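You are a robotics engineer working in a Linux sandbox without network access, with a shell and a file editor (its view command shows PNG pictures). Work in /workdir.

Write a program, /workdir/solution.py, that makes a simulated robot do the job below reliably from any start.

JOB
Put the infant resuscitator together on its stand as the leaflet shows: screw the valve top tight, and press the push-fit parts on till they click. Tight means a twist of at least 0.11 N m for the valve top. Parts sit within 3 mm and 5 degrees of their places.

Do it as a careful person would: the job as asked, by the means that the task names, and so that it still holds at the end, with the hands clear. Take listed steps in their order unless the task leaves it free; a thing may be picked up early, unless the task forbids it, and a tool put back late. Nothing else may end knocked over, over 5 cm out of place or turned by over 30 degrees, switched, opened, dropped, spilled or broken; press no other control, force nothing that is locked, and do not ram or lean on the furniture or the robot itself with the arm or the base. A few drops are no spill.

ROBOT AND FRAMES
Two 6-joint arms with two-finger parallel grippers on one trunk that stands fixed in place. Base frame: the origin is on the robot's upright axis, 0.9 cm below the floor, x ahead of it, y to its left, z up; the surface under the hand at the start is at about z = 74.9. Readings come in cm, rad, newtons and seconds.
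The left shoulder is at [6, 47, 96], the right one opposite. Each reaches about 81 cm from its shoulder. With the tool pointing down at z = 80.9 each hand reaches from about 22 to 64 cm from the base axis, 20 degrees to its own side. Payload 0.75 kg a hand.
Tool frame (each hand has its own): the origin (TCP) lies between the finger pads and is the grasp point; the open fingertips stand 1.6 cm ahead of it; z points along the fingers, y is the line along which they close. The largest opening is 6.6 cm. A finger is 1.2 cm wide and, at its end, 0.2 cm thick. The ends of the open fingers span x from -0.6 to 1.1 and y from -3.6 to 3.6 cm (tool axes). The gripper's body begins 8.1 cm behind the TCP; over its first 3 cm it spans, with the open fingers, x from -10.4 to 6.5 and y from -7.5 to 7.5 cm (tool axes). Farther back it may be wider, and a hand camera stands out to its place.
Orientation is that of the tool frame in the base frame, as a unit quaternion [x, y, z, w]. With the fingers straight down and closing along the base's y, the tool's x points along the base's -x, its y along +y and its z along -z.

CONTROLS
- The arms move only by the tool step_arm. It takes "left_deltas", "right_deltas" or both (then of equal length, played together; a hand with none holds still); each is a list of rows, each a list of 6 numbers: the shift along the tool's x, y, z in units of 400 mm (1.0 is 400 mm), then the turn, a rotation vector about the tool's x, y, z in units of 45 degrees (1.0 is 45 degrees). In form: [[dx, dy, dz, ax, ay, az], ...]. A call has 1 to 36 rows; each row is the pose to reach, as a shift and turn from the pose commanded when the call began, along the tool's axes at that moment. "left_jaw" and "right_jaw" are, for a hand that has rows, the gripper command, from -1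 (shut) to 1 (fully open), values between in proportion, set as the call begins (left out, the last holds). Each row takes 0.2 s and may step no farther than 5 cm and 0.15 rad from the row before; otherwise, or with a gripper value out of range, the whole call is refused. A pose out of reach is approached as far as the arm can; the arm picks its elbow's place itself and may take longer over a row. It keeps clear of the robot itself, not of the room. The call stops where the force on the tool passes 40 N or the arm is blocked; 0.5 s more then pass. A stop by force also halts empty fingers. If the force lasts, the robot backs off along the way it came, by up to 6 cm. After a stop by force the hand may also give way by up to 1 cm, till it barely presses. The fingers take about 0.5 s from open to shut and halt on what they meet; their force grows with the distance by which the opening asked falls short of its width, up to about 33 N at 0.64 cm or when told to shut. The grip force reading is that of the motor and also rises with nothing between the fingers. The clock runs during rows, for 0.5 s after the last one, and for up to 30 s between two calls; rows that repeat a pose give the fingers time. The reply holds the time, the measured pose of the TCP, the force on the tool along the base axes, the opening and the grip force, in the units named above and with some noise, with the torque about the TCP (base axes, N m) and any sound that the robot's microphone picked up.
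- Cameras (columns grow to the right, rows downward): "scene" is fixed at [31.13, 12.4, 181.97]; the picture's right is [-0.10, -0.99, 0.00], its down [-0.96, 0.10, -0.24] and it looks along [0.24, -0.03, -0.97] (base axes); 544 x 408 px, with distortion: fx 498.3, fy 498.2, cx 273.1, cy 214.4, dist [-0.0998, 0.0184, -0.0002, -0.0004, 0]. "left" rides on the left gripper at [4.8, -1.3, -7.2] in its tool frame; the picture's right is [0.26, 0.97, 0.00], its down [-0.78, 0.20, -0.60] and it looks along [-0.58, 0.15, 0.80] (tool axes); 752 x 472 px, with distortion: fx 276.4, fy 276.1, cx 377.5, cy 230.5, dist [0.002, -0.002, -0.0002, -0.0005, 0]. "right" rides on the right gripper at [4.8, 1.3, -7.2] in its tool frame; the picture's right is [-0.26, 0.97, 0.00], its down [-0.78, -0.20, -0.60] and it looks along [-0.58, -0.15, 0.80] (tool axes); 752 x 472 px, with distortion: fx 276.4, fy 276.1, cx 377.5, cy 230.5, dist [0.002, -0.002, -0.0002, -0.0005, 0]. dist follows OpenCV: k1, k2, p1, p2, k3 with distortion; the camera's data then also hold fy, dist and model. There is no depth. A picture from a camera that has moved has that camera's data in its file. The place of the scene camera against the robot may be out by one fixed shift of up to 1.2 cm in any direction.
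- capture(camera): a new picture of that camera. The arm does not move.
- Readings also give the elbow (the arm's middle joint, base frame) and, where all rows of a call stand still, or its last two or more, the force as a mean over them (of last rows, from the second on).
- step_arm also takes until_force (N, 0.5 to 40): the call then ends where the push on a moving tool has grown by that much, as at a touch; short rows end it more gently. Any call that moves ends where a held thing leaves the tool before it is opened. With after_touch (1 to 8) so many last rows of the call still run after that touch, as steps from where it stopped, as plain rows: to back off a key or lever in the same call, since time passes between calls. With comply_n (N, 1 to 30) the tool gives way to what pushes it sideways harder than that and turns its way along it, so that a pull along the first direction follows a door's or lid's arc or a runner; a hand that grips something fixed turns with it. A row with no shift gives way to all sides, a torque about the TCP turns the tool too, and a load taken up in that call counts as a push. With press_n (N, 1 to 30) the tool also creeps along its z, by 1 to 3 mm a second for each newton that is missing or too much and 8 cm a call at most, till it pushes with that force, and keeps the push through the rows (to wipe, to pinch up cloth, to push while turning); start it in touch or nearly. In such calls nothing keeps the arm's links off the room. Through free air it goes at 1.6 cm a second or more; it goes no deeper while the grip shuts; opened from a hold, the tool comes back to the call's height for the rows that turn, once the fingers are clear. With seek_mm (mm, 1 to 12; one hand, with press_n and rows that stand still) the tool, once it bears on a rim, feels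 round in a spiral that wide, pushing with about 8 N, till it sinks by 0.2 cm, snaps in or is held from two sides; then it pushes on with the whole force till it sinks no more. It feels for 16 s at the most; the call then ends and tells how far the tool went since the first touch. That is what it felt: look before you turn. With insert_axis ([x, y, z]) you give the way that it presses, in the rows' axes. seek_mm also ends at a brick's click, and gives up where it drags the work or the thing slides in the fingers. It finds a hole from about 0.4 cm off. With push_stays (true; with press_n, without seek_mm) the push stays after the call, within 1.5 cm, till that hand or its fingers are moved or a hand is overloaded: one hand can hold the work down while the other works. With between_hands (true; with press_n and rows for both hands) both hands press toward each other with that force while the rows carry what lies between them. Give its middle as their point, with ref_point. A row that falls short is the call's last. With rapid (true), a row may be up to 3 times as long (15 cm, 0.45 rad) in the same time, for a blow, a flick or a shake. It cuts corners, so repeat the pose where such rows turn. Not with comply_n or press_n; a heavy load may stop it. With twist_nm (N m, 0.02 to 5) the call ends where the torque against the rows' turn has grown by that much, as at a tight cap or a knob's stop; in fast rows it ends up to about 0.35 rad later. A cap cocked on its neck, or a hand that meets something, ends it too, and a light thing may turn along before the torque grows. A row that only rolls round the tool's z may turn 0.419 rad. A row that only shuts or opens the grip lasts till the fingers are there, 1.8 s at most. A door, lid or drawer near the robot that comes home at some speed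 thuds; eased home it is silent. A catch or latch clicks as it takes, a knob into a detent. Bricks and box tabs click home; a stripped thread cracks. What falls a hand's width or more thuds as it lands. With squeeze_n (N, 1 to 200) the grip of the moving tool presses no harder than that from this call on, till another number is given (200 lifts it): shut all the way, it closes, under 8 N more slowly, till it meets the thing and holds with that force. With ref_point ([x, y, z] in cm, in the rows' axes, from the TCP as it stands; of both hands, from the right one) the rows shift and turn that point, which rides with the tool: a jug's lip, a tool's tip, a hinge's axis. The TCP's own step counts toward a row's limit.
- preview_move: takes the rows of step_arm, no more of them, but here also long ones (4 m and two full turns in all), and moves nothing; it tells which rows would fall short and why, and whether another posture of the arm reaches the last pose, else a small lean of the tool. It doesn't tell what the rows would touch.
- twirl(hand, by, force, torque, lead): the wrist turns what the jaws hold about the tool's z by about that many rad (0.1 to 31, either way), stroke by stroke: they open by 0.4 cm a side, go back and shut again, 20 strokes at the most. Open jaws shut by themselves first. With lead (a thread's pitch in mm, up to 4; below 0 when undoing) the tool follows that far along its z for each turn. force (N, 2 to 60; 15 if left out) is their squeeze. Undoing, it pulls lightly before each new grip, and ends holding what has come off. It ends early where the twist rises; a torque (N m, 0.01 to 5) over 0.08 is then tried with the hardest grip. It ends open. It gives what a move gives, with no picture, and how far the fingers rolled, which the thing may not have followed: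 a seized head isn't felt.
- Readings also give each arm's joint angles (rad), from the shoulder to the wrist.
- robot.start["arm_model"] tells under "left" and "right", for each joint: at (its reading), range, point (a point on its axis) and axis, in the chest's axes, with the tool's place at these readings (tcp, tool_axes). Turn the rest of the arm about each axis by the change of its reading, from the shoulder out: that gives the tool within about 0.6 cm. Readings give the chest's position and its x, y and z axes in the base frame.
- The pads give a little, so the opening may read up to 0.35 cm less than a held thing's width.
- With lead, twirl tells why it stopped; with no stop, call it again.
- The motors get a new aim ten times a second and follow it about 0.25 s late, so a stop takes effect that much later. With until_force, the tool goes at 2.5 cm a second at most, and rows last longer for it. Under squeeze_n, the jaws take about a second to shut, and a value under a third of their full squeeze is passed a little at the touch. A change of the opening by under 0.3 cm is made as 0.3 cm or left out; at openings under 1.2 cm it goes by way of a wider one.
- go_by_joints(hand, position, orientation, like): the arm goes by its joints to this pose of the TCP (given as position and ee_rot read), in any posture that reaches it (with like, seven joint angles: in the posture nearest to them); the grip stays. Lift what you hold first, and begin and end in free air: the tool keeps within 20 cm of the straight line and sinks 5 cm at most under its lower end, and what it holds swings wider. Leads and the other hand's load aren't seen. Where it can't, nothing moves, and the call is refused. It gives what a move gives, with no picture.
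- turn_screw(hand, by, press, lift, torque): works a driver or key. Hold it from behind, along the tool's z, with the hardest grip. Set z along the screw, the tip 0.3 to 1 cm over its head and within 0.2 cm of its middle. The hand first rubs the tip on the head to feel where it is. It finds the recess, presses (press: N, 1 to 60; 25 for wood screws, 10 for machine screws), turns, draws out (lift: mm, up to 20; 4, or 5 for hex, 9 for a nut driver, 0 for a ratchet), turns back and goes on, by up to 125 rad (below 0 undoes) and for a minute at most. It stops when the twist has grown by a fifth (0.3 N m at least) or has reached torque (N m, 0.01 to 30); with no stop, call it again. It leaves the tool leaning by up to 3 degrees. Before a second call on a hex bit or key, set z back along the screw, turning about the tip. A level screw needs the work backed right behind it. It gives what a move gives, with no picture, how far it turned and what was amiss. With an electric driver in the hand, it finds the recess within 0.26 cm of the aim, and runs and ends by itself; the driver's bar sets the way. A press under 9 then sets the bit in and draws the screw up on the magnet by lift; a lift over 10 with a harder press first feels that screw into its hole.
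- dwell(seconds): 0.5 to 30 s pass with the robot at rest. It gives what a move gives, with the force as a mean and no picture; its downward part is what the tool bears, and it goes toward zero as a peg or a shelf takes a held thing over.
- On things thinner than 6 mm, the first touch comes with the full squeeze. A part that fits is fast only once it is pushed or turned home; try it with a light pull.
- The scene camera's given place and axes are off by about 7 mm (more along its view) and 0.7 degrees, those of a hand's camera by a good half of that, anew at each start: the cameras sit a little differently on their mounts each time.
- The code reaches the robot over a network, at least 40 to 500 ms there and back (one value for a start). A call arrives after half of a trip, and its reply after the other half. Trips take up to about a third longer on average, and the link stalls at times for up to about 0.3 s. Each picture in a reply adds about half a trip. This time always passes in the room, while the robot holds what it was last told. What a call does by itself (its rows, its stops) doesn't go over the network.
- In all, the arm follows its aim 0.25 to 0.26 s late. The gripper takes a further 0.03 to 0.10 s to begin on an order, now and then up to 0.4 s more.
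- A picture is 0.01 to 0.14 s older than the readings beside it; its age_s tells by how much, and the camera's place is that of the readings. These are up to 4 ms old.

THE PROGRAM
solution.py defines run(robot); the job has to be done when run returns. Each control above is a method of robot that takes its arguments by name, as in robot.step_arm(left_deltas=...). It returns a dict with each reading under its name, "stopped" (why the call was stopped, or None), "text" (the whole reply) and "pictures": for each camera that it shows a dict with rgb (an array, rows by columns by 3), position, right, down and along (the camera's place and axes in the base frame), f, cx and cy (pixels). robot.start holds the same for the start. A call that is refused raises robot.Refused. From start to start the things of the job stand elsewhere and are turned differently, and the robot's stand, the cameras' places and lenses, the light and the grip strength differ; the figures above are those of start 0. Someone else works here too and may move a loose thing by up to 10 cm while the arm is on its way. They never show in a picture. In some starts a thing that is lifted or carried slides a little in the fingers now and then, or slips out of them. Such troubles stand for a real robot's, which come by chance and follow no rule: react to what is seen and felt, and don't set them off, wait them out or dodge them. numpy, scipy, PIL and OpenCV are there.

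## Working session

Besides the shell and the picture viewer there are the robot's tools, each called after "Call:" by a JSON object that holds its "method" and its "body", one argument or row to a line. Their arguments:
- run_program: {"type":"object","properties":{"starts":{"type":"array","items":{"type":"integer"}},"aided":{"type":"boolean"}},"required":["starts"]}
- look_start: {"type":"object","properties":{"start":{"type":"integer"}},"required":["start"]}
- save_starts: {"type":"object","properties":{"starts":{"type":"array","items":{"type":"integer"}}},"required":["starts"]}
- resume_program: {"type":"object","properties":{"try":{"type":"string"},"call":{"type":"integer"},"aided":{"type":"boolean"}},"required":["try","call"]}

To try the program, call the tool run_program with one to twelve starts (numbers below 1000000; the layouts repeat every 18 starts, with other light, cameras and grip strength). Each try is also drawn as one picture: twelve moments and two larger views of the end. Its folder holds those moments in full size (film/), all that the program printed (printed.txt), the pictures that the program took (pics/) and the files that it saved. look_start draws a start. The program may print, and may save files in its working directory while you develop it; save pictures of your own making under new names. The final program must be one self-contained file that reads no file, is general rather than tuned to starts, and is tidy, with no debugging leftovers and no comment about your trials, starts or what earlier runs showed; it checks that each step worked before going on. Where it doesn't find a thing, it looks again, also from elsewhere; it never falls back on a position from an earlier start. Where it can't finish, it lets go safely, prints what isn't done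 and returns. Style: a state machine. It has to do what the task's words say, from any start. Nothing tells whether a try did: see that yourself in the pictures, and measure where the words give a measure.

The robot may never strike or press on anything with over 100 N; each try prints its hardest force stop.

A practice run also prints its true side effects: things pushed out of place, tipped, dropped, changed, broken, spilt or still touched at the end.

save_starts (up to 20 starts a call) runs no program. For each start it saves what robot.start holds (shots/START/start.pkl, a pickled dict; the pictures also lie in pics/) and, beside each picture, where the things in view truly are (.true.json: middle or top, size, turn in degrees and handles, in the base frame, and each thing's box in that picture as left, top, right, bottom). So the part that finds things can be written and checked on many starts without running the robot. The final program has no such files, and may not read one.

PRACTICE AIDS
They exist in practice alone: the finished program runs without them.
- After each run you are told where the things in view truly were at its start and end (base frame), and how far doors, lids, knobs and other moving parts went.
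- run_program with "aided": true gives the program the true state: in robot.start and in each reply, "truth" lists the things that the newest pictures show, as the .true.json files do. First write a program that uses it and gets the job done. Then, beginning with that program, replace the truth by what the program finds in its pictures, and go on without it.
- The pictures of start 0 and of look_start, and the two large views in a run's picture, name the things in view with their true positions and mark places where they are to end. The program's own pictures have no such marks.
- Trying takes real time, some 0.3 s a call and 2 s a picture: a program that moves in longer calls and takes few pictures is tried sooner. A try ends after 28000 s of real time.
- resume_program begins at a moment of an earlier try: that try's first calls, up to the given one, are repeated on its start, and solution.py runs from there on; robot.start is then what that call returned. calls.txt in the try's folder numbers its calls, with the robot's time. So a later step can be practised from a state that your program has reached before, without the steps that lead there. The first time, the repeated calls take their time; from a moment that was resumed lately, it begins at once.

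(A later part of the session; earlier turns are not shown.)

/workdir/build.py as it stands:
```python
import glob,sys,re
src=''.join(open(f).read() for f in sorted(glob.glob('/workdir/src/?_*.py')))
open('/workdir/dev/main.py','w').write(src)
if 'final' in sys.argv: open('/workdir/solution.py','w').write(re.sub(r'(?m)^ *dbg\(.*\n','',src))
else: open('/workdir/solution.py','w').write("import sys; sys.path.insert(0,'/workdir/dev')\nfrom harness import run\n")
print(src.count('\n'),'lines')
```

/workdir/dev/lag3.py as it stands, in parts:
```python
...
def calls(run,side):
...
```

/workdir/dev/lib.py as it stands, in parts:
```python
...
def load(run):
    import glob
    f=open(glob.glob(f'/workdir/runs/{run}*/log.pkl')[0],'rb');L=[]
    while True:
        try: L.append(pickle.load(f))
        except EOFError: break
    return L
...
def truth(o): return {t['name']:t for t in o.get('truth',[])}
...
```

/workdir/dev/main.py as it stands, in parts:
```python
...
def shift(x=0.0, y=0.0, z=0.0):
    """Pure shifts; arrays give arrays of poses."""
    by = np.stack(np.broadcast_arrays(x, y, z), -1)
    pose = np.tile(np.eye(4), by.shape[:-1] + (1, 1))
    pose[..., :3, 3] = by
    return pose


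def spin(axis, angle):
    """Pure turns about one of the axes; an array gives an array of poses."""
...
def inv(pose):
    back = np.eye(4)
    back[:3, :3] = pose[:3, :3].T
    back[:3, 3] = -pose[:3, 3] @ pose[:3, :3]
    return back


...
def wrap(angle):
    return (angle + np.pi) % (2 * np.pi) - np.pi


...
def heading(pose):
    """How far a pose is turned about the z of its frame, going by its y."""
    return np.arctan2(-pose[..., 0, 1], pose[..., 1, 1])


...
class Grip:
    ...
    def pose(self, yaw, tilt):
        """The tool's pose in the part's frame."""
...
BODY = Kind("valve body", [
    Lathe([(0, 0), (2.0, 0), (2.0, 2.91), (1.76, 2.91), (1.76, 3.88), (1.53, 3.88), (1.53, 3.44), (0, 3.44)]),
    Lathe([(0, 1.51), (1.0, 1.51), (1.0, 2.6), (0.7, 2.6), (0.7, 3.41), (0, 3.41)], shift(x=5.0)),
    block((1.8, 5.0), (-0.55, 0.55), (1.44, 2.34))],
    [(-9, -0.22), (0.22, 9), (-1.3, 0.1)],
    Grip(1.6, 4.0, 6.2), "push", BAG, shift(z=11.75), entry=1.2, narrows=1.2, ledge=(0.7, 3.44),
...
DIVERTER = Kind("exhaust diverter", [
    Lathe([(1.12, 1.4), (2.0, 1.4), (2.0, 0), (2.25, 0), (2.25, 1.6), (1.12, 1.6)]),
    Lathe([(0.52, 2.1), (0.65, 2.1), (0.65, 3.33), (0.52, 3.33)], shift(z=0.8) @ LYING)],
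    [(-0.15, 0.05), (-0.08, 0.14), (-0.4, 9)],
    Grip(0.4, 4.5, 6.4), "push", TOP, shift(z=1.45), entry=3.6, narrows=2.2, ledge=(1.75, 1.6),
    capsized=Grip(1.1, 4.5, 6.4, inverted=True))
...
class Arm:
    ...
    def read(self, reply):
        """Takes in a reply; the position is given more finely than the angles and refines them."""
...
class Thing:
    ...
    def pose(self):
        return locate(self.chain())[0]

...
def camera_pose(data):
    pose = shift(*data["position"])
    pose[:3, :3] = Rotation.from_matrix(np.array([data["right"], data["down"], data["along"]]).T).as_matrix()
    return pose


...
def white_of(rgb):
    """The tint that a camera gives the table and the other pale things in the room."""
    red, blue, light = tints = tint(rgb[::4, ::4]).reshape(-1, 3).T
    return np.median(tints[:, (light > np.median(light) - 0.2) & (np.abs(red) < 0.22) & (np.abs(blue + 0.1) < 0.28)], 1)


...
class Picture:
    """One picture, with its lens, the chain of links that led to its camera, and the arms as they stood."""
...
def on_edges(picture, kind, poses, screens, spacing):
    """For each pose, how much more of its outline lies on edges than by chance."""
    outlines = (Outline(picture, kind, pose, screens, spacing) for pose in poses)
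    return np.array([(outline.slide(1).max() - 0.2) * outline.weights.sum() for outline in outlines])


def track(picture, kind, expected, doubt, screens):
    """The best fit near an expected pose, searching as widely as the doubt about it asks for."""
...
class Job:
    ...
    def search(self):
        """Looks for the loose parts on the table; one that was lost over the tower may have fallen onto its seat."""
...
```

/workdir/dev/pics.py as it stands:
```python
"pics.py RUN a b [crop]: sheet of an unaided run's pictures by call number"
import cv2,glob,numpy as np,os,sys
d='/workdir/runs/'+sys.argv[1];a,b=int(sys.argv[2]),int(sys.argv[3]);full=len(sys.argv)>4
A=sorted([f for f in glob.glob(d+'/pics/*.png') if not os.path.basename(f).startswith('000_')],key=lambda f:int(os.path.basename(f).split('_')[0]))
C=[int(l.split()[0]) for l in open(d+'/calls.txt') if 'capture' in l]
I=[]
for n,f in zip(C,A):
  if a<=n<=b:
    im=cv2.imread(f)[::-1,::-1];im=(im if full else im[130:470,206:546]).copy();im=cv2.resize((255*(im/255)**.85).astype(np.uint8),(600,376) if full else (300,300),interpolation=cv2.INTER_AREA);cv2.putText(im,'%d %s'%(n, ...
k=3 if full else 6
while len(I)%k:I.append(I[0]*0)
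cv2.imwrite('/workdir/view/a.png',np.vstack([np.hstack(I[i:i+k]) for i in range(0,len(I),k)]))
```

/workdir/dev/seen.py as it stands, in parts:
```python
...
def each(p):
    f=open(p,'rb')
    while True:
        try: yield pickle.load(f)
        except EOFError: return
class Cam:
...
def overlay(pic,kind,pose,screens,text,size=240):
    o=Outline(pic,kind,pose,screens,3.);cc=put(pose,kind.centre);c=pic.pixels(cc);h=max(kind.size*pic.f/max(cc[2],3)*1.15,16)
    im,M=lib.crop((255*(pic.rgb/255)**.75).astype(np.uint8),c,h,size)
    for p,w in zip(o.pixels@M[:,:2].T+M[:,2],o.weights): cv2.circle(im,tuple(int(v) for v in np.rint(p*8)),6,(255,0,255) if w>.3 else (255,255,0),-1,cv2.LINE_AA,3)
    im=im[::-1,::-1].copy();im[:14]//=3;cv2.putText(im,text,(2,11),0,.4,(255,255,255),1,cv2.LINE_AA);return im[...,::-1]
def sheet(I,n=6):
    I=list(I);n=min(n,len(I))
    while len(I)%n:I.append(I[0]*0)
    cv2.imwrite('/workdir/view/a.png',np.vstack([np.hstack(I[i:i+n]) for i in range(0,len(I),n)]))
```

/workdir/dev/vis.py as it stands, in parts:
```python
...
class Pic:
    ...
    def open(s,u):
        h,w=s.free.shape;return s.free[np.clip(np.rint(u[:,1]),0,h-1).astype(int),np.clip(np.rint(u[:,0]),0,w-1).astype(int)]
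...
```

View /workdir/view/a.png

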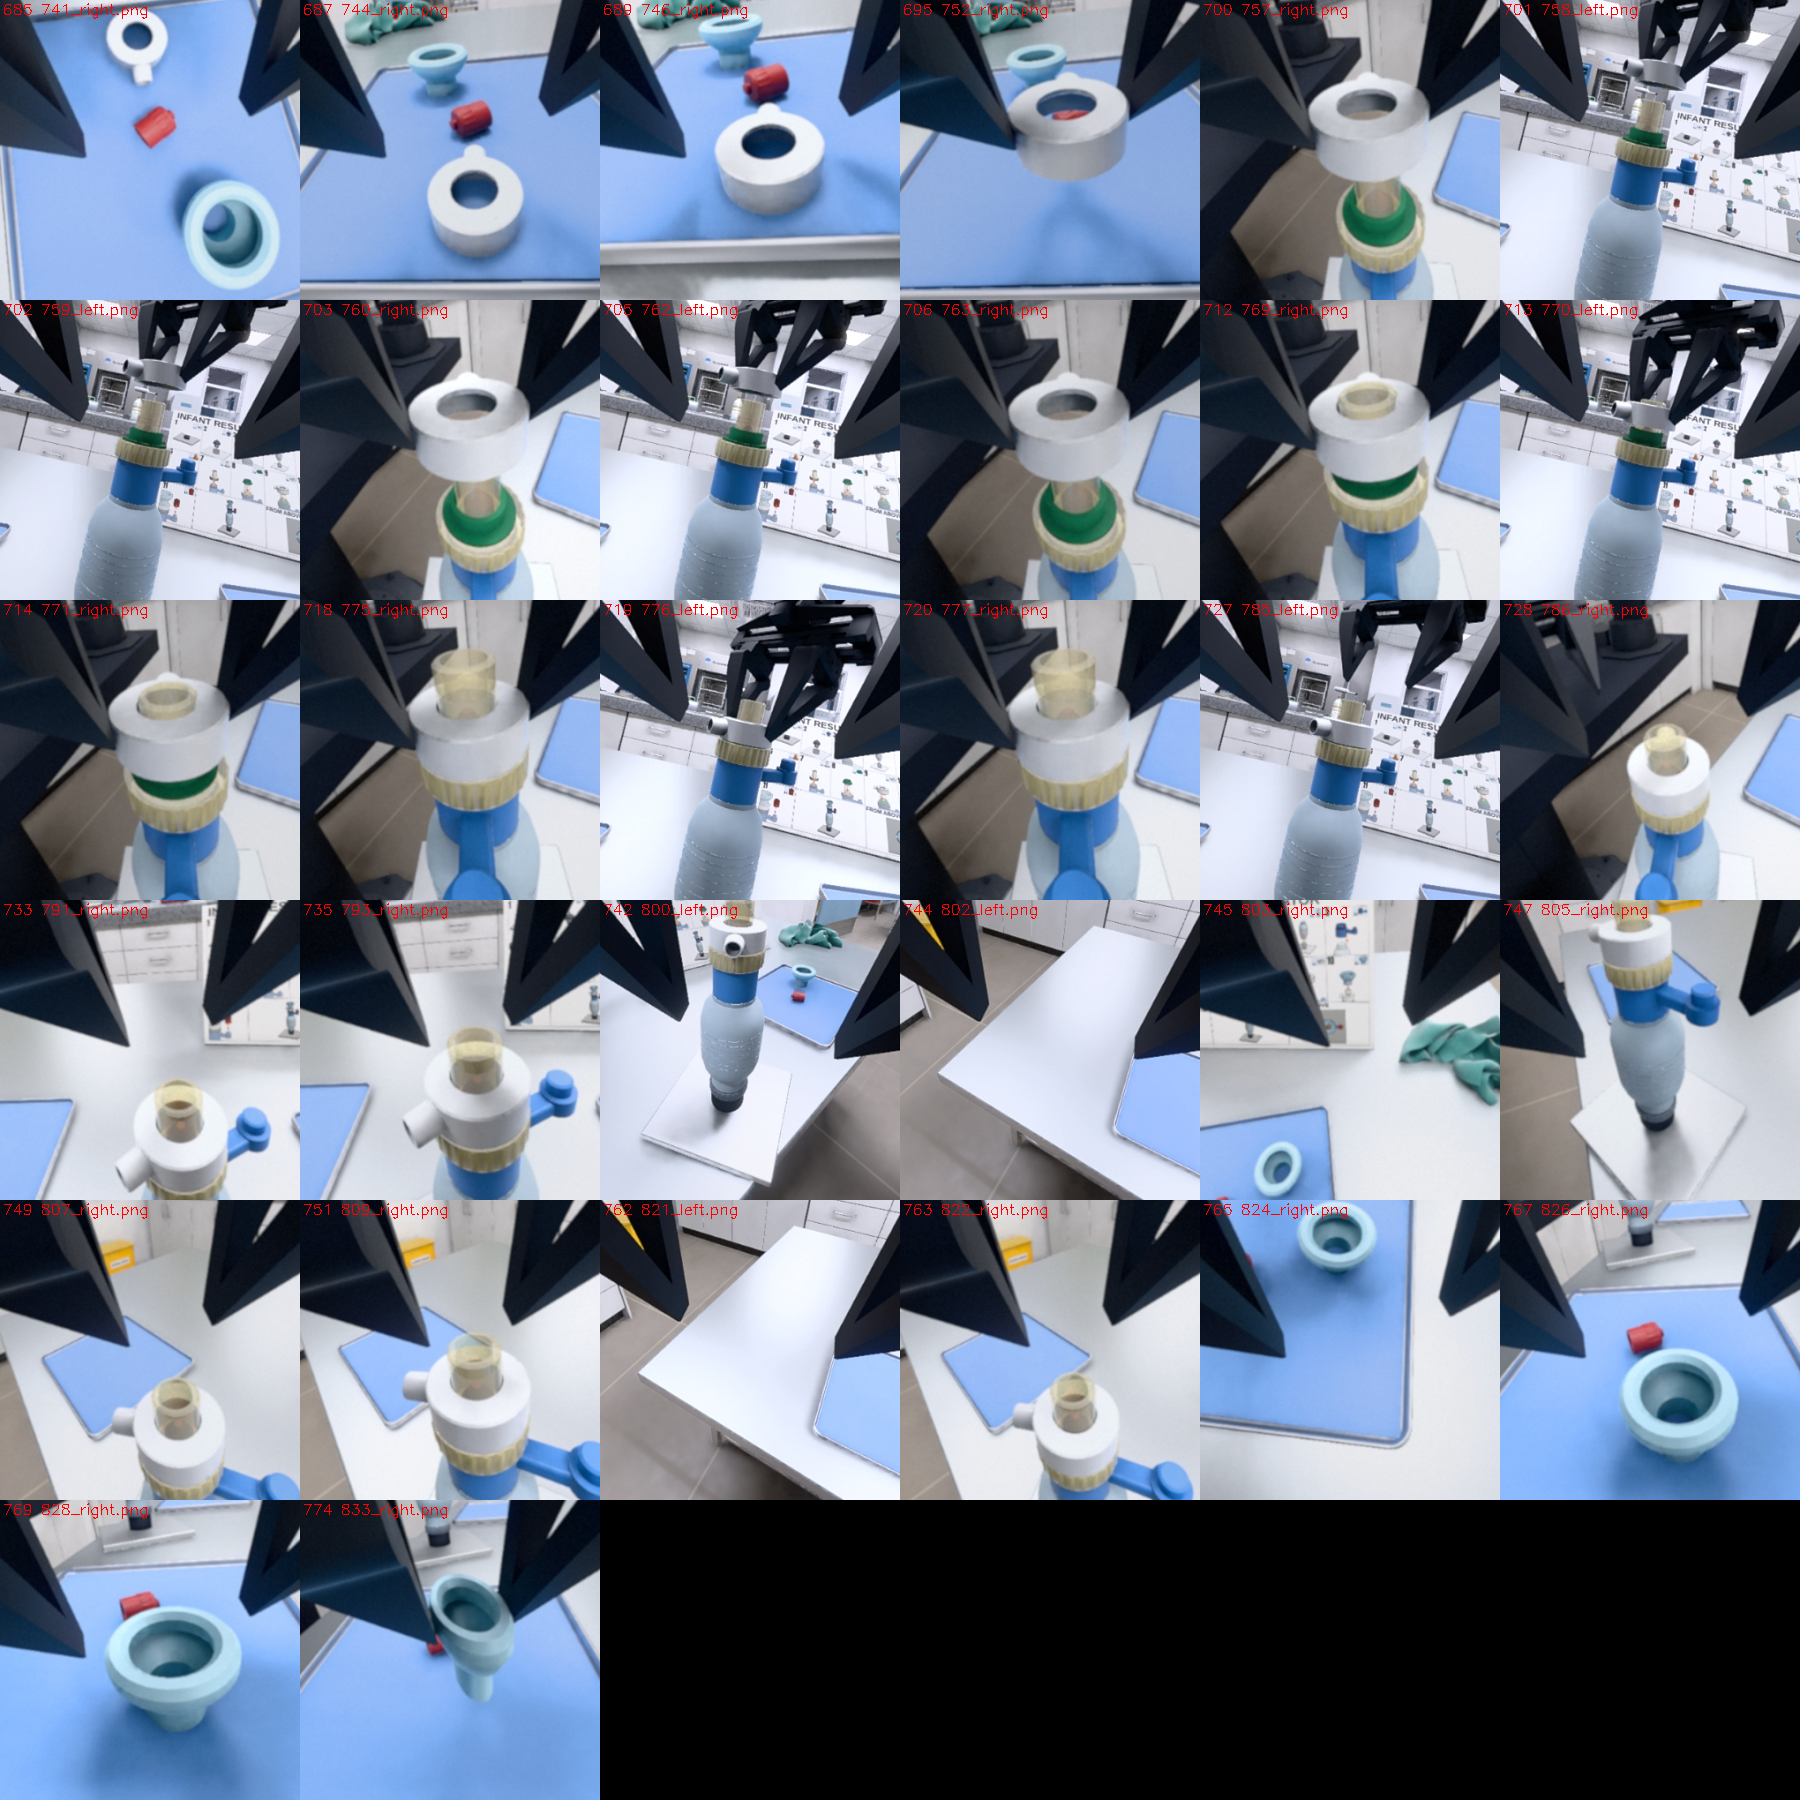

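```bash
cd /workdir; python build.py >/dev/null; cp dev/final_v3.py solution.py; sed -n 1,170p src/e_vision.py; sed -n '/^def on_edges/,/^def track/p' src/e_vision.py; cat runs/048_start215/pics/793_right.json
```

```text
# ---------------------------------------------------------------------------------------------
# Fitting a known shape to the edges in a picture
# ---------------------------------------------------------------------------------------------

DIRECTIONS = 12


def camera_pose(data):
    pose = shift(*data["position"])
    pose[:3, :3] = Rotation.from_matrix(np.array([data["right"], data["down"], data["along"]]).T).as_matrix()
    return pose


def direction(normals):
    return np.rint(np.arctan2(normals[..., 1], normals[..., 0]) / np.pi * DIRECTIONS).astype(int) % DIRECTIONS


def blurred(layer, width):
    return cv2.GaussianBlur(layer, (0, 0), width)


def sample(layer, pixels):
    return cv2.remap(layer, pixels.astype(np.float32), None, cv2.INTER_LINEAR)


def tint(rgb):
    """Colours as the logarithms of red over green, of blue over green and of the brightness."""
    logs = np.log(np.clip(rgb, 0, None) + 8.0)
    return np.stack([logs[..., 0] - logs[..., 1], logs[..., 2] - logs[..., 1], logs.max(-1)], -1)


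def white_of(rgb):
    """The tint that a camera gives the table and the other pale things in the room."""
    red, blue, light = tints = tint(rgb[::4, ::4]).reshape(-1, 3).T
    return np.median(tints[:, (light > np.median(light) - 0.2) & (np.abs(red) < 0.22) & (np.abs(blue + 0.1) < 0.28)], 1)


def likeness(tints, ranges):
    """1 for tints within the ranges, and ever less for those outside."""
    return np.exp(-np.square((tints - np.clip(tints, *np.transpose(ranges))) / [0.12, 0.12, 0.4]).sum(-1))


class Picture:
    """One picture, with its lens, the chain of links that led to its camera, and the arms as they stood."""

    def __init__(self, data, camera, white):
        self.data, self.camera, self.chain, self.white, self.arms = data, camera, camera.chain(), white, []
        self.rgb = np.asarray(data["rgb"], np.float32)
        self.f = data["f"]
        self.size = np.array(self.rgb.shape[1::-1])
        self.edge_maps = None

    @property
    def pose(self):
        return locate(self.chain)[0]

    def pixels(self, points):
        """Where points, given in the camera's frame, show."""
        k1, k2, p1, p2, _ = self.data["dist"]
        depth = np.maximum(points[..., 2], 0.01)
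        x, y = points[..., 0] / depth, points[..., 1] / depth
        rr = np.minimum(x * x + y * y, 3.0)
        gain = 1 + k1 * rr + k2 * rr * rr + 2 * np.clip(p1 * y + p2 * x, -0.01, 0.01)
        return np.stack([self.f * (x * gain + p2 * rr) + self.data["cx"],
                         self.data["fy"] * (y * gain + p1 * rr) + self.data["cy"]], -1)

    def inside(self, pixels):
        return ((pixels > 4) & (pixels < self.size - 5)).all(-1)

    def shows(self, points, screens):
        """Which of the points, given in the camera's frame, are in the picture and not behind a screen."""
        keep = self.inside(self.pixels(points))
        for solids, eye in screens:
            keep[keep] = visible(put(eye, points[keep]), eye[:3, 3], solids)
        return keep

    def colours(self, pixels):
        return cv2.remap(self.rgb, pixels.astype(np.float32), None, cv2.INTER_CUBIC, borderMode=cv2.BORDER_REPLICATE)

    def tints(self, pixels):
        return tint(self.colours(pixels)) - self.white

    def has_colour(self, kind, pose, screens):
        """How well the picture has a thing's colour where it would show."""
        points = kind.skin if kind.fit else kind.skins[0]
        points = points[::len(points) // 300 + 1]
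        points = put(pose, points[visible(points, inv(pose)[:3, 3], kind.solids)])
        pixels = self.pixels(points[self.shows(points, screens)])
        if len(pixels) < 3:
            return 0.0
        return np.percentile(likeness(self.tints(pixels[None]), kind.colour), 70)

    def edges_across(self, pixels, normals, reach):
        """Along each pixel's normal: the offsets of the edges there, and how much each is to be believed."""
        offsets = np.arange(-reach - 1, reach + 1.01, 0.5)
        spots = pixels[:, None] + offsets[:, None] * normals[:, None]
        sideways = normals[:, None, ::-1] * [-1.2, 1.2]
        line = sum(self.colours(spots + k * sideways) for k in (-1, 0, 1)) / 3
        slope = 12 * norm(line[:, 2:] - line[:, :-2], axis=2) / np.sqrt(line[:, 1:-1].mean(2).clip(0) + 30)
        left, middle, right = slope[:, :-2], slope[:, 1:-1], slope[:, 2:]
        peak = (middle > left) & (middle >= right)
        strength = middle * peak
        belief = strength ** 2 / (strength ** 2 + 100) * (0.4 + 0.6 * strength / (strength.max(1)[:, None] + 1e-6))
        return offsets[2:-2] + 0.25 * peak * (right - left) / np.maximum(2 * middle - left - right, 1e-6), belief

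    def edges_by_direction(self):
        """For each of a few directions, how much of an edge each pixel has across it, from 0 to 255."""
        if self.edge_maps is None:
            smooth = blurred(self.rgb, 0.8)
            gain = 1.5 / np.sqrt(smooth.mean(2, keepdims=True) + 30)
            gx, gy = cv2.Sobel(smooth, -1, 1, 0) * gain, cv2.Sobel(smooth, -1, 0, 1) * gain
            xx, xy, yy = (gx * gx).sum(2), (gx * gy).sum(2), (gy * gy).sum(2)
            total = xx + yy + 1e-6
            strength = 255 * np.sqrt(total) / (np.sqrt(total) + 6)
            shares = (0.5 + (np.cos(t) * (xx - yy) / 2 + np.sin(t) * xy) / total
                      for t in np.linspace(0, 2 * np.pi, DIRECTIONS, endpoint=False, dtype=np.float32))
            self.edge_maps = np.array([(cv2.pow(share, 5) * strength).astype(np.uint8) for share in shares])
        return self.edge_maps


class Outline:
    """The edges of a shape as a picture should show them, if the shape has this pose in the camera's frame.

    Screens are whatever else may hide it: pairs of solids and the camera's pose in their frame.
    """

    def __init__(self, picture, kind, pose, screens=(), spacing=2.0):
        self.picture, self.pose = picture, pose
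        eye = inv(pose)[:3, 3]
        step = spacing * norm(eye - kind.centre) / picture.f
        points, ways, rim = (np.concatenate(a) for a in zip(*(solid.edges(eye, step) for solid in kind.solids)))
        keep = visible(points, eye, kind.solids)
        whole = keep.sum()
        keep[keep] = picture.shows(put(pose, points[keep]), screens)
        self.share = keep.sum() / max(whole, 1)
        self.points, rim = points[keep], rim[keep]
        self.pixels = picture.pixels(put(pose, self.points))
        self.normals = unit(picture.pixels(put(pose, self.points + 0.01 * ways[keep])) - self.pixels)[:, ::-1] * [1, -1]
        i, j = cKDTree(self.pixels).query_pairs(2.6, output_type="ndarray").T
        beside = np.abs(((self.pixels[i] - self.pixels[j]) * self.normals[i]).sum(1)) > 0.45
        beside &= np.abs((self.normals[i] * self.normals[j]).sum(1)) > 0.9
        crowded = np.isin(np.arange(len(rim)), np.r_[i[beside], j[beside]])
        self.weights = np.where(crowded, np.where(rim, 0.4, 0.025), np.where(rim, 1.0, 0.5))
        self.enough = self.weights.sum() > 6

    def rates(self):
        """How far each point moves across its edge, in pixels, as the pose changes."""
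        moved = [self.picture.pixels(put(self.pose @ change(1e-4 * six), self.points)) for six in np.eye(6)]
        return ((np.array(moved) - self.pixels) * self.normals).sum(2).T * 1e4

    def slide(self, reach):
        """How well the outline lies on edges for each shift in the picture of up to reach pixels."""
        side = 2 * reach + 1
        score = np.zeros((side, side), np.float32)
        if not self.enough:
            return score
        maps = self.picture.edges_by_direction()
        pixels = np.rint(self.pixels).astype(int)
        low, high = pixels.min(0) - reach, pixels.max(0) + reach + 1
        first, last = low.clip(0), np.minimum(high, self.picture.size)
        maps = np.pad(maps[:, first[1]:last[1], first[0]:last[0]],
                      [(0, 0)] + [(first[k] - low[k], high[k] - last[k]) for k in (1, 0)])
        for (x, y), way, weight in zip(pixels - low - reach, direction(self.normals), self.weights.astype(np.float32)):
            score += weight * maps[way, y:y + side, x:x + side]
        return score / (255 * float(self.weights.sum()))


@dataclass
def on_edges(picture, kind, poses, screens, spacing):
    """For each pose, how much more of its outline lies on edges than by chance."""
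    outlines = (Outline(picture, kind, pose, screens, spacing) for pose in poses)
    return np.array([(outline.slide(1).max() - 0.2) * outline.weights.sum() for outline in outlines])


def track(picture, kind, expected, doubt, screens):
{"position": [31.96, -2.16, 104.42], "right": [0.2572, 0.9604, 0.1074], "down": [0.4851, -0.2245, 0.8452], "along": [0.8358, -0.1653, -0.5236], "f": 276.4, "cx": 377.5, "cy": 230.5, "fy": 276.1, "dist": [0.002, -0.002, -0.0002, -0.0005, 0], "model": "radial", "age_s": 0.062}
```

```bash
cd /workdir/dev; cat > y215.py <<'E'
from seen import *
import json,os
d='/workdir/runs/048_start215'
A=sorted([f for f in glob.glob(d+'/pics/*.png') if not os.path.basename(f).startswith('000_')],key=lambda f:int(os.path.basename(f).split('_')[0]))
C=[int(l.split()[0]) for l in open(d+'/calls.txt') if 'capture' in l]
W={c:white_of(cv2.imread(f'{d}/pics/000_{c}.png')[...,::-1]) for c in('left','right')}
I=[]
for n,f in zip(C,A):
    if n not in (629,640,700,701,705,706,713,714,719,720,727,728,733,735,742,747,749,751,763):continue
    p=json.load(open(f[:-3]+'json'));p['rgb']=cv2.imread(f)[...,::-1];cam=f.split('_')[-1][:-4];pic=Picture(p,Cam(),W[cam]);E=camera_pose(p)
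    out=[]
    def fit(kind,poses,scr=()):
        D=np.diag([.6]*3+[.06,.06,.2])**2
        return max((track(pic,kind,inv(E)@P,D,scr) for P in poses),key=lambda f:f.quality)
    b=fit(BODY,[shift(38.9,-2.4,89.9)@spin(Z,np.radians(y)) for y in(-90,-80,-70)])
    v=fit(DIVERTER,[shift(38.9,-2.4,z)@spin(Z,np.radians(y)) for y in(95,110) for z in ((94.4,) if n>715 else (96,98,99.5))])
    turns=np.radians(np.arange(-20,21,4))
    print(n,cam,'body q%.2f sh %.2f yaw %.1f'%(b.quality,b.share,np.degrees(heading(E@b.pose))),'div q%.2f yaw %.1f'%(v.quality,np.degrees(heading(E@v.pose))-180),'rel %.1f'%np.degrees(wrap(heading(inv(b.pose)@v.pose)-np.pi)))
    for k,t in((BODY,b),(DIVERTER,v)):
        s=on_edges(pic,k,t.pose@spin(Z,turns),(),2.0);print('      ',np.round(s-s.max(),1))
        I.append(overlay(pic,k,t.pose,(),f'{n} {t.quality:.2f}',200))
sheet(I,8)
E
OMP_NUM_THREADS=1 timeout 500 python y215.py
```

```text
629 right body q0.54 sh 1.00 yaw -78.9 div q0.52 yaw -85.0 rel -6.2
       [-64.6 -56.5 -66.8 -63.  -21.7   0.  -28.  -60.2 -72.2 -57.2 -55.2]
       [-0.6 -0.6 -0.6 -0.6 -0.6 -0.6 -1.9 -2.8 -1.4  0.  -0.9]
640 left body q0.64 sh 1.00 yaw -69.1 div q0.62 yaw -88.5 rel -19.6
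       [-33.1 -29.6 -26.8 -21.7 -18.9   0.   -6.8 -13.6 -21.1 -26.2 -31. ]
       [-0.7  0.  -0.6 -1.1 -1.2 -0.4 -1.6 -1.7 -1.8 -1.5 -0.9]
700 right body q0.00 sh 0.74 yaw -78.8 div q0.56 yaw -78.0 rel 0.8
       [-5.1 -6.9 -7.9 -7.5 -3.9  0.  -4.7 -2.6 -4.6 -2.1 -2.4]
       [-12.9 -13.1 -13.  -11.5  -9.9   0.   -4.5 -12.2  -7.8  -8.9 -12.2]
701 left body q0.71 sh 1.00 yaw -71.8 div q0.65 yaw -91.0 rel -19.2
       [-46.1 -40.7 -36.2 -28.7 -17.6   0.  -15.7 -26.8 -38.5 -40.5 -36.7]
       [-6.1 -5.  -5.8 -4.6 -4.6  0.  -5.9 -6.4 -5.3 -5.5 -6.4]
705 left body q0.71 sh 1.00 yaw -71.8 div q0.69 yaw -63.4 rel 8.5
       [-46.3 -39.4 -35.7 -29.4 -16.8   0.  -13.6 -25.9 -36.8 -38.4 -35.9]
       [-1.2  0.  -0.9 -3.  -3.  -3.  -2.6 -2.8 -4.2 -7.  -8.8]
706 right body q0.00 sh 0.74 yaw -69.7 div q0.57 yaw -78.6 rel -9.5
       [ 0.  -3.5 -3.1 -3.3 -0.9 -0.6 -5.8 -6.1 -5.  -3.3 -2.4]
       [-13.6 -13.5 -13.2 -11.5  -9.1   0.   -4.3 -11.8  -9.2  -8.3 -12.5]
713 left body q0.69 sh 1.00 yaw -71.5 div q0.65 yaw -76.2 rel -4.7
       [-48.2 -39.8 -36.1 -28.3 -17.7   0.  -13.9 -26.7 -35.7 -38.  -36.7]
       [ -3.2  -2.1  -1.5  -2.7  -0.5  -0.5   0.   -3.   -4.8  -7.7 -10.4]
714 right body q0.27 sh 0.76 yaw -78.9 div q0.38 yaw -78.4 rel 0.2
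       [-24.6 -26.2 -25.3 -24.  -18.4   0.  -14.4 -20.  -23.4 -24.4 -23.3]
       [-13.9 -13.9 -13.5 -12.9  -8.7   0.   -8.1 -13.4 -13.6 -13.6 -11.3]
719 left body q0.69 sh 1.00 yaw -71.6 div q0.67 yaw -87.5 rel -15.7
       [-48.6 -40.4 -35.3 -28.1  -9.8   0.  -12.2 -24.5 -34.4 -37.9 -37.2]
       [-2.7 -2.3 -1.5  0.  -1.  -1.1 -0.1 -1.7 -1.  -1.4 -0.7]
720 right body q0.25 sh 0.80 yaw -77.6 div q0.23 yaw -89.2 rel -11.8
       [-46.5 -43.5 -42.  -40.2 -28.6   0.  -33.8 -37.  -36.9 -39.  -41.9]
       [-2.2 -2.8 -2.1 -1.9 -1.7  0.  -1.4 -1.8 -1.4 -1.6 -1.6]
727 left body q0.72 sh 1.00 yaw -71.8 div q0.72 yaw -71.8 rel 0.2
       [-46.9 -42.  -35.2 -27.6 -13.8   0.  -11.1 -26.9 -35.8 -40.3 -36.4]
       [-2.6 -1.1 -1.6 -2.6 -1.8 -1.2  0.  -1.4 -1.6 -0.8 -3.2]
728 right body q0.32 sh 0.84 yaw -77.8 div q0.53 yaw -66.4 rel 11.4
       [-39.7 -41.4 -35.  -35.3 -14.1   0.  -26.1 -31.2 -34.4 -31.6 -31.3]
       [-12.7 -11.4  -6.9  -9.5  -7.5   0.   -8.7 -10.   -8.6  -6.4  -9.6]
733 right body q0.16 sh 0.82 yaw -78.4 div q0.52 yaw -69.0 rel 9.5
       [-59.5 -62.9 -65.  -63.2 -48.5   0.  -48.2 -61.3 -64.1 -59.1 -57.4]
       [-18.9 -15.9 -13.4  -9.8  -9.9   0.  -14.5 -14.1 -11.8 -11.5 -10.6]
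735 right body q0.43 sh 0.98 yaw -80.7 div q0.45 yaw -69.1 rel 11.6
       [-80.4 -79.7 -85.5 -85.7 -73.5   0.  -64.9 -80.5 -87.7 -85.6 -82.9]
       [-19.9 -16.9 -14.3 -13.8 -11.2   0.  -17.2 -19.8 -19.8 -17.2 -16.5]
742 left body q0.45 sh 1.00 yaw -47.3 div q0.64 yaw -57.6 rel -10.3
       [ -9.6  -7.9  -8.6  -7.5  -3.1   0.   -3.   -8.5 -11.2  -7.  -12.7]
       [-11.8 -10.3  -9.2  -9.9  -4.7   0.   -5.9  -9.5 -13.5 -13.6 -14.1]
747 right body q0.49 sh 1.00 yaw -79.6 div q0.52 yaw -87.4 rel -7.8
       [-67.3 -67.9 -67.  -65.  -33.9   0.  -31.9 -68.8 -67.  -59.8 -63.5]
       [-10.6 -11.1  -9.8 -10.6 -10.4 -10.5 -11.3 -12.2 -11.9  -5.5   0. ]
749 right body q0.00 sh 0.69 yaw -76.1 div q0.51 yaw -68.7 rel 7.1
       [-18.6 -19.9 -23.  -25.3 -22.    0.  -17.5 -29.9 -39.6 -39.8 -40.8]
       [-18.2 -17.8 -15.9 -15.3 -15.8   0.  -13.5 -14.9 -13.  -14.7 -16.1]
751 right body q0.37 sh 0.95 yaw -78.2 div q0.48 yaw -68.9 rel 9.0
       [-64.9 -69.4 -71.7 -64.9 -70.9   0.  -61.3 -66.7 -83.1 -86.5 -88. ]
       [-23.4 -22.8 -23.1 -22.9 -20.5   0.  -17.4 -14.9 -14.  -18.  -20.5]
763 right body q0.36 sh 0.87 yaw -77.3 div q0.56 yaw -68.5 rel 8.4
       [-38.5 -41.2 -46.4 -45.9 -43.2   0.  -30.3 -46.9 -59.1 -60.8 -60.7]
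       [-18.7 -19.4 -16.4 -15.7 -15.5   0.  -13.1 -16.2 -14.  -14.9 -18.3]
```

View /workdir/view/a.png

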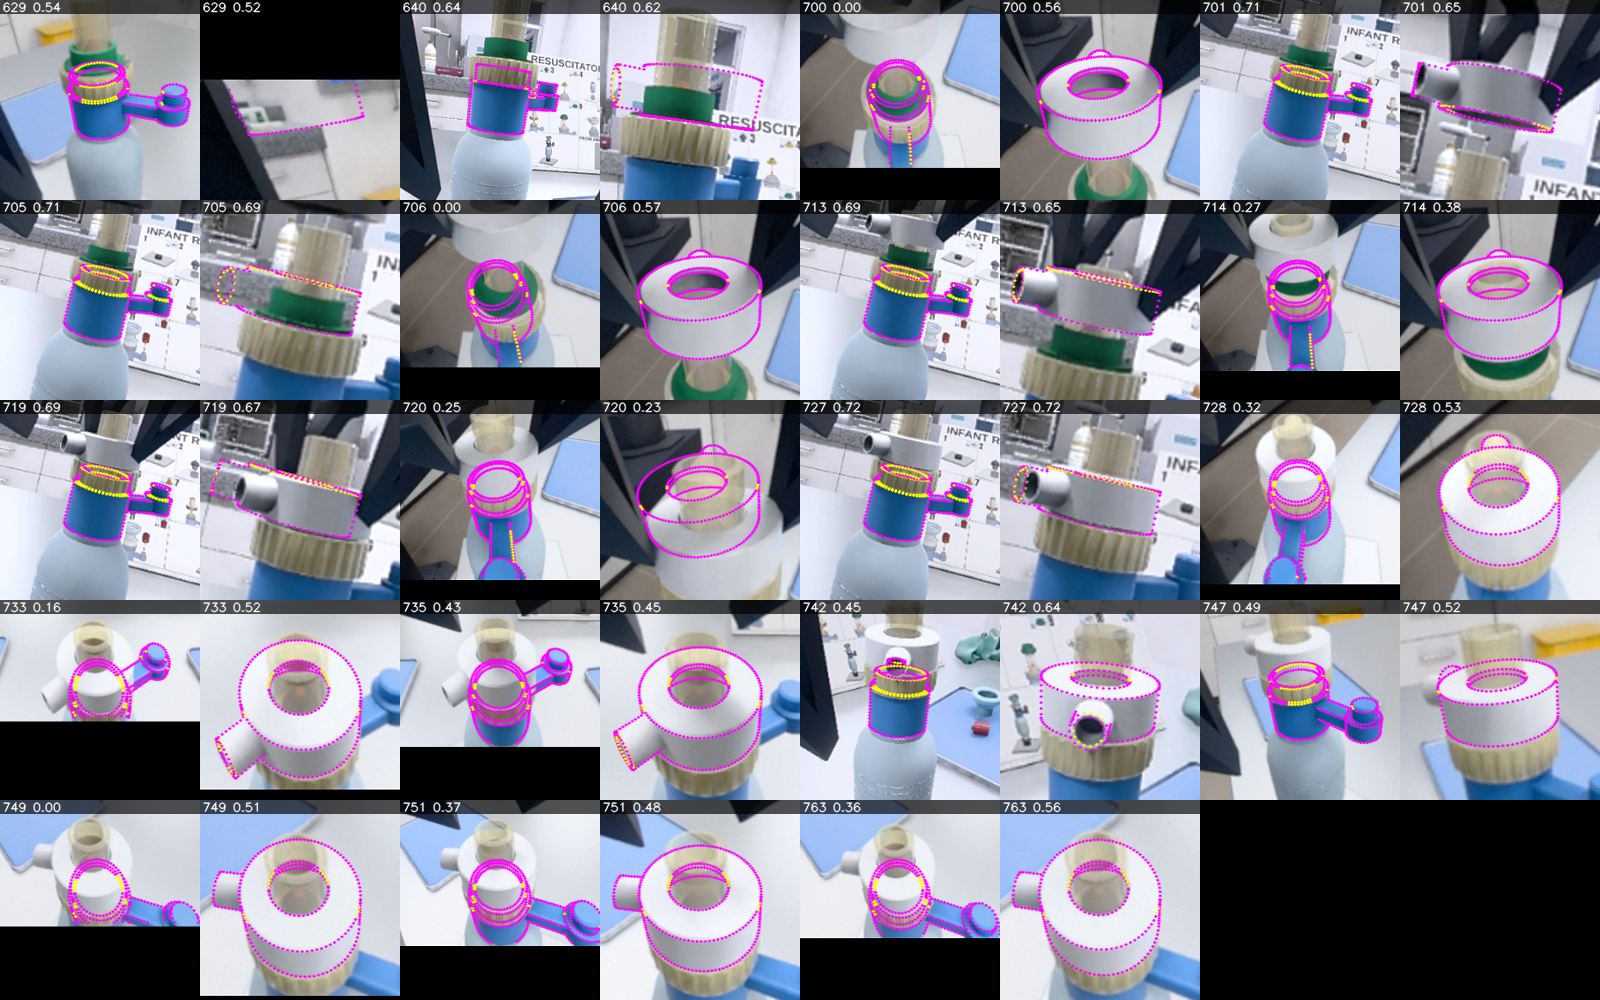

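```bash
cd /workdir/dev; cat > ystat.py <<'E'
from seen import *
import re,os
from multiprocessing import Pool
def one(d):
    L=open(d+'/log.txt').read().split('\n')
    S=[(int(l.split()[0]),l.split()[2]) for l in L if ' STATE ' in l and 'exhaust diverter' in l]
    if not S or not os.path.exists(d+'/log.pkl'):return ''
    a=[n for n,s in S if s=='align']
    if not a:return ''
    ck={int(l.split()[0]):float(re.search(r'\] (\S+) (\S+) exhaust',l).group(2)) for l in L if 'CHECK exhaust' in l}
    if not ck:return ''
    T={};out=[];last=None
    for n,name,kw,o in each(d+'/log.pkl'):
        if name=='capture':
            T.update(lib.truth(o))
            if a[0]<=n<=max(ck):
                r=(T['exhaust diverter']['yaw']-T['valve body']['yaw']+180)%360-180;s=[s for m,s in S if m<n][-1]
                x='%s %d'%(s[:3],r)
                if x!=last:out.append(x)
                last=x
                if n in ck:out.append('<%.1f>'%ck[n])
            if n>max(ck):break
    return os.path.basename(d)+' '+' '.join(out)
with Pool(4) as p:
    for x in p.map(one,sorted(glob.glob('/workdir/runs/03[789]_*')+glob.glob('/workdir/runs/04[15]_*'))):
        if x:print(x[:200])
E
OMP_NUM_THREADS=1 timeout 550 python ystat.py
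```

```text
multiprocessing.pool.RemoteTraceback: 
"""
Traceback (most recent call last):
  File "/workdir/dev/ystat.py", line 5, in one
    L=open(d+'/log.txt').read().split('\n')
      ~~~~^^^^^^^^^^^^^^
FileNotFoundError: [Errno 2] No such file or directory: '/workdir/runs/037_start130/log.txt'
"""

The above exception was the direct cause of the following exception:

Traceback (most recent call last):
  File "/workdir/dev/ystat.py", line 25, in <module>
    for x in p.map(one,sorted(glob.glob('/workdir/runs/03[789]_*')+glob.glob('/workdir/runs/04[15]_*'))):
             ~~~~~^^^^^^^^^^^^^^^^^^^^^^^^^^^^^^^^^^^^^^^^^^^^^^^^^^^^^^^^^^^^^^^^^^^^^^^^^^^^^^^^^^^^^^
FileNotFoundError: [Errno 2] No such file or directory: '/workdir/runs/037_start130/log.txt'
```

```bash
cd /workdir/dev; sed -i "s/03\[789\]/03[89]/" ystat.py; nproc; OMP_NUM_THREADS=1 timeout 550 python ystat.py
```

```text
2
038_start143 ali 1 ali -1 ins 0 ins -1 che -1 <-0.5> pre -1 che -1 <-1.9>
038_start144 ali 0 ins 0 che 0 <-7.2> app 0 pic 0 ali 7 ali 0 ins 1 che 1 <-0.4> pre 1 che 1 <-0.5>
038_start145 ali 1 ali 0 ins 0 che -1 <-1.4> pre -1 che -1 <-1.9>
038_start146 ali -1 ins 0 che -1 <-0.8> pre -1 che -1 <-1.0>
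038_start147 ali 0 ins 0 ins 1 che 1 <0.6> pre 1 che 1 <-0.0>
038_start149 ali -1 ali 0 ins 0 che 0 <-0.1> pre 0 che 0 <-0.7>
038_start150 ali 0 ali -1 ins 0 che 0 <0.4> pre 0 che 0 <-0.8>
038_start151 ali 0 ins 0 che 0 <2.2> pre 0 che 0 <-0.1>
038_start153 ali 1 ins 1 che 1 <0.7> pre 1 che 1 <0.6>
038_start205 ali -1 ali 0 ins 0 ins 1 che 0 <-0.3> pre 0 che 0 <-1.7>
038_start206 ali 0 ins 0 che -1 <-0.3> pre -1 che -1 <-1.3>
038_start211 ali 0 ali 1 ins 1 ins 0 che 4 <2.8> pre 4 che 3 <2.7>
039_start163 ali -1 ins -1 che -2 <-1.9> pre -2 che -2 <-2.7>
039_start164 ali 1 ali 0 ins 1 ins 0 che 0 <0.1> pre 0 che 0 <-0.2>
039_start165 ali 0 ins 0 ins 1 che 0 <-0.7> pre 0 che -1 <-0.9>
039_start166 ali 8 ali -1 ins 0 che 0 <-0.4> pre 0 che 1 <-0.5>
039_start170 ali -1 ali 0 ins 0 che 0 <0.2> pre 0 che 1 <0.3>
039_start171 ali 36 rec 36 ali 36 ali 44 ins 29 ins 30 che -84 <-0.7> pre -84 rec -84 che -84 <-0.0> rec -84 sea -84 app -84 pic -84 pic -85 ali -38 rec -38 ali -40 ali -35 ins -47 ins -64 che -58 <-1
041_start184 ali 1 ins 1 ali 1 ins 1 ali 1 ins 1 ins 0 ali 1 ali 0 ins 1 ali 0 ali 1 ins 1 ali 1 ali 2 ins 1 ins 0 che 0 <-1.0> pre 0 che 0 <-1.0> pre 0 che 1 <-0.2> pre 1 che 2 <-11.5> app 2 pic 2 re
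041_start185 ali -1 ins 0 che 1 <1.0> pre 1 che 1 <-0.6>
041_start186 ali 0 ali 1 ins 0 che 1 <0.6> pre 1 che 1 <0.2>
041_start188 ali 4 ali 1 ins 1 che 1 <0.7> pre 1 che 1 <0.8>
041_start189 ali 1 ali 0 ins 0 ins 1 che 1 <2.5> pre 1 che 1 <1.2>
041_start190 ali 1 ins 1 ali 1 ins 1 ins 0 ali 0 ins 0 ali 1 ins 1 ali 1 ins 1 ali 1 ins 0 ins 1 ali 1 ins 1 ali 1 ali 0 ins -1 ins 0 che 0 <-0.0> pre 0 che -1 <-17.9> app 1 pic -9 rec 54 che -141 che
041_start192 ali 1 ins 1 che 0 <-1.1> pre 0 che 0 <-1.0>
041_start193 ali 15 ali 0 ins 0 ins -1 ali -1 ali -2 ins -1 ali -1 ali -2 ins -2 ins -1 app 32 pic 32 pic 33 ali 1 ali 8 ins 8 ins -8 ali -7 ali -3 ins -4 ali -3 ali 1 ins 2 ali -1 ali 3 ins 3 ins 2 a
041_start194 ali 0 ins 0 che 0 <-0.5> pre 0 che 0 <-0.4>
041_start195 ali 2 ali 1 ins 1 che 1 <0.9> pre 1 che 1 <0.5>
045_start300 ali 0 ins 0 ins 1 che 1 <0.8> pre 1 che 2 <0.6>
045_start301 ali -1 ali 0 ins 0 che 1 <0.9> pre 1 che 1 <-0.0>
045_start302 ali -1 ali 0 ins 3 ins 2 che 0 <-0.9> pre 0 che 0 <-0.1>
045_start303 ali 1 ins 1 che 1 <1.1> pre 1 che 1 <0.7>
045_start304 ali 0 ins 0 ins 1 che 2 <1.7> pre 2 che 2 <1.4>
045_start305 ali 0 ins 0 che 1 <-0.4> pre 1 che 1 <0.8>
045_start306 ali 3 ali 4 ins 3 che -3 <-3.7> app -3 pic -3 ali -1 ins -1 che 2 <1.8> pre 2 che 2 <1.5>
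045_start307 ali 0 ins 0 ins 1 che 0 <0.9> pre 0 che 0 <-0.3>
045_start308 ali 0 ali -1 ins -1 che 1 <1.1> pre 1 che 0 <0.2>
045_start309 ali 1 ali 0 ins 0 che 1 <0.6> pre 1 che 1 <0.2>
045_start310 ali 5 ali 0 ins 0 che 1 <0.6> pre 1 che 1 <0.8>
045_start311 ali 0 ins 0 che -1 <-0.4> pre -1 che -1 <-0.7>
```

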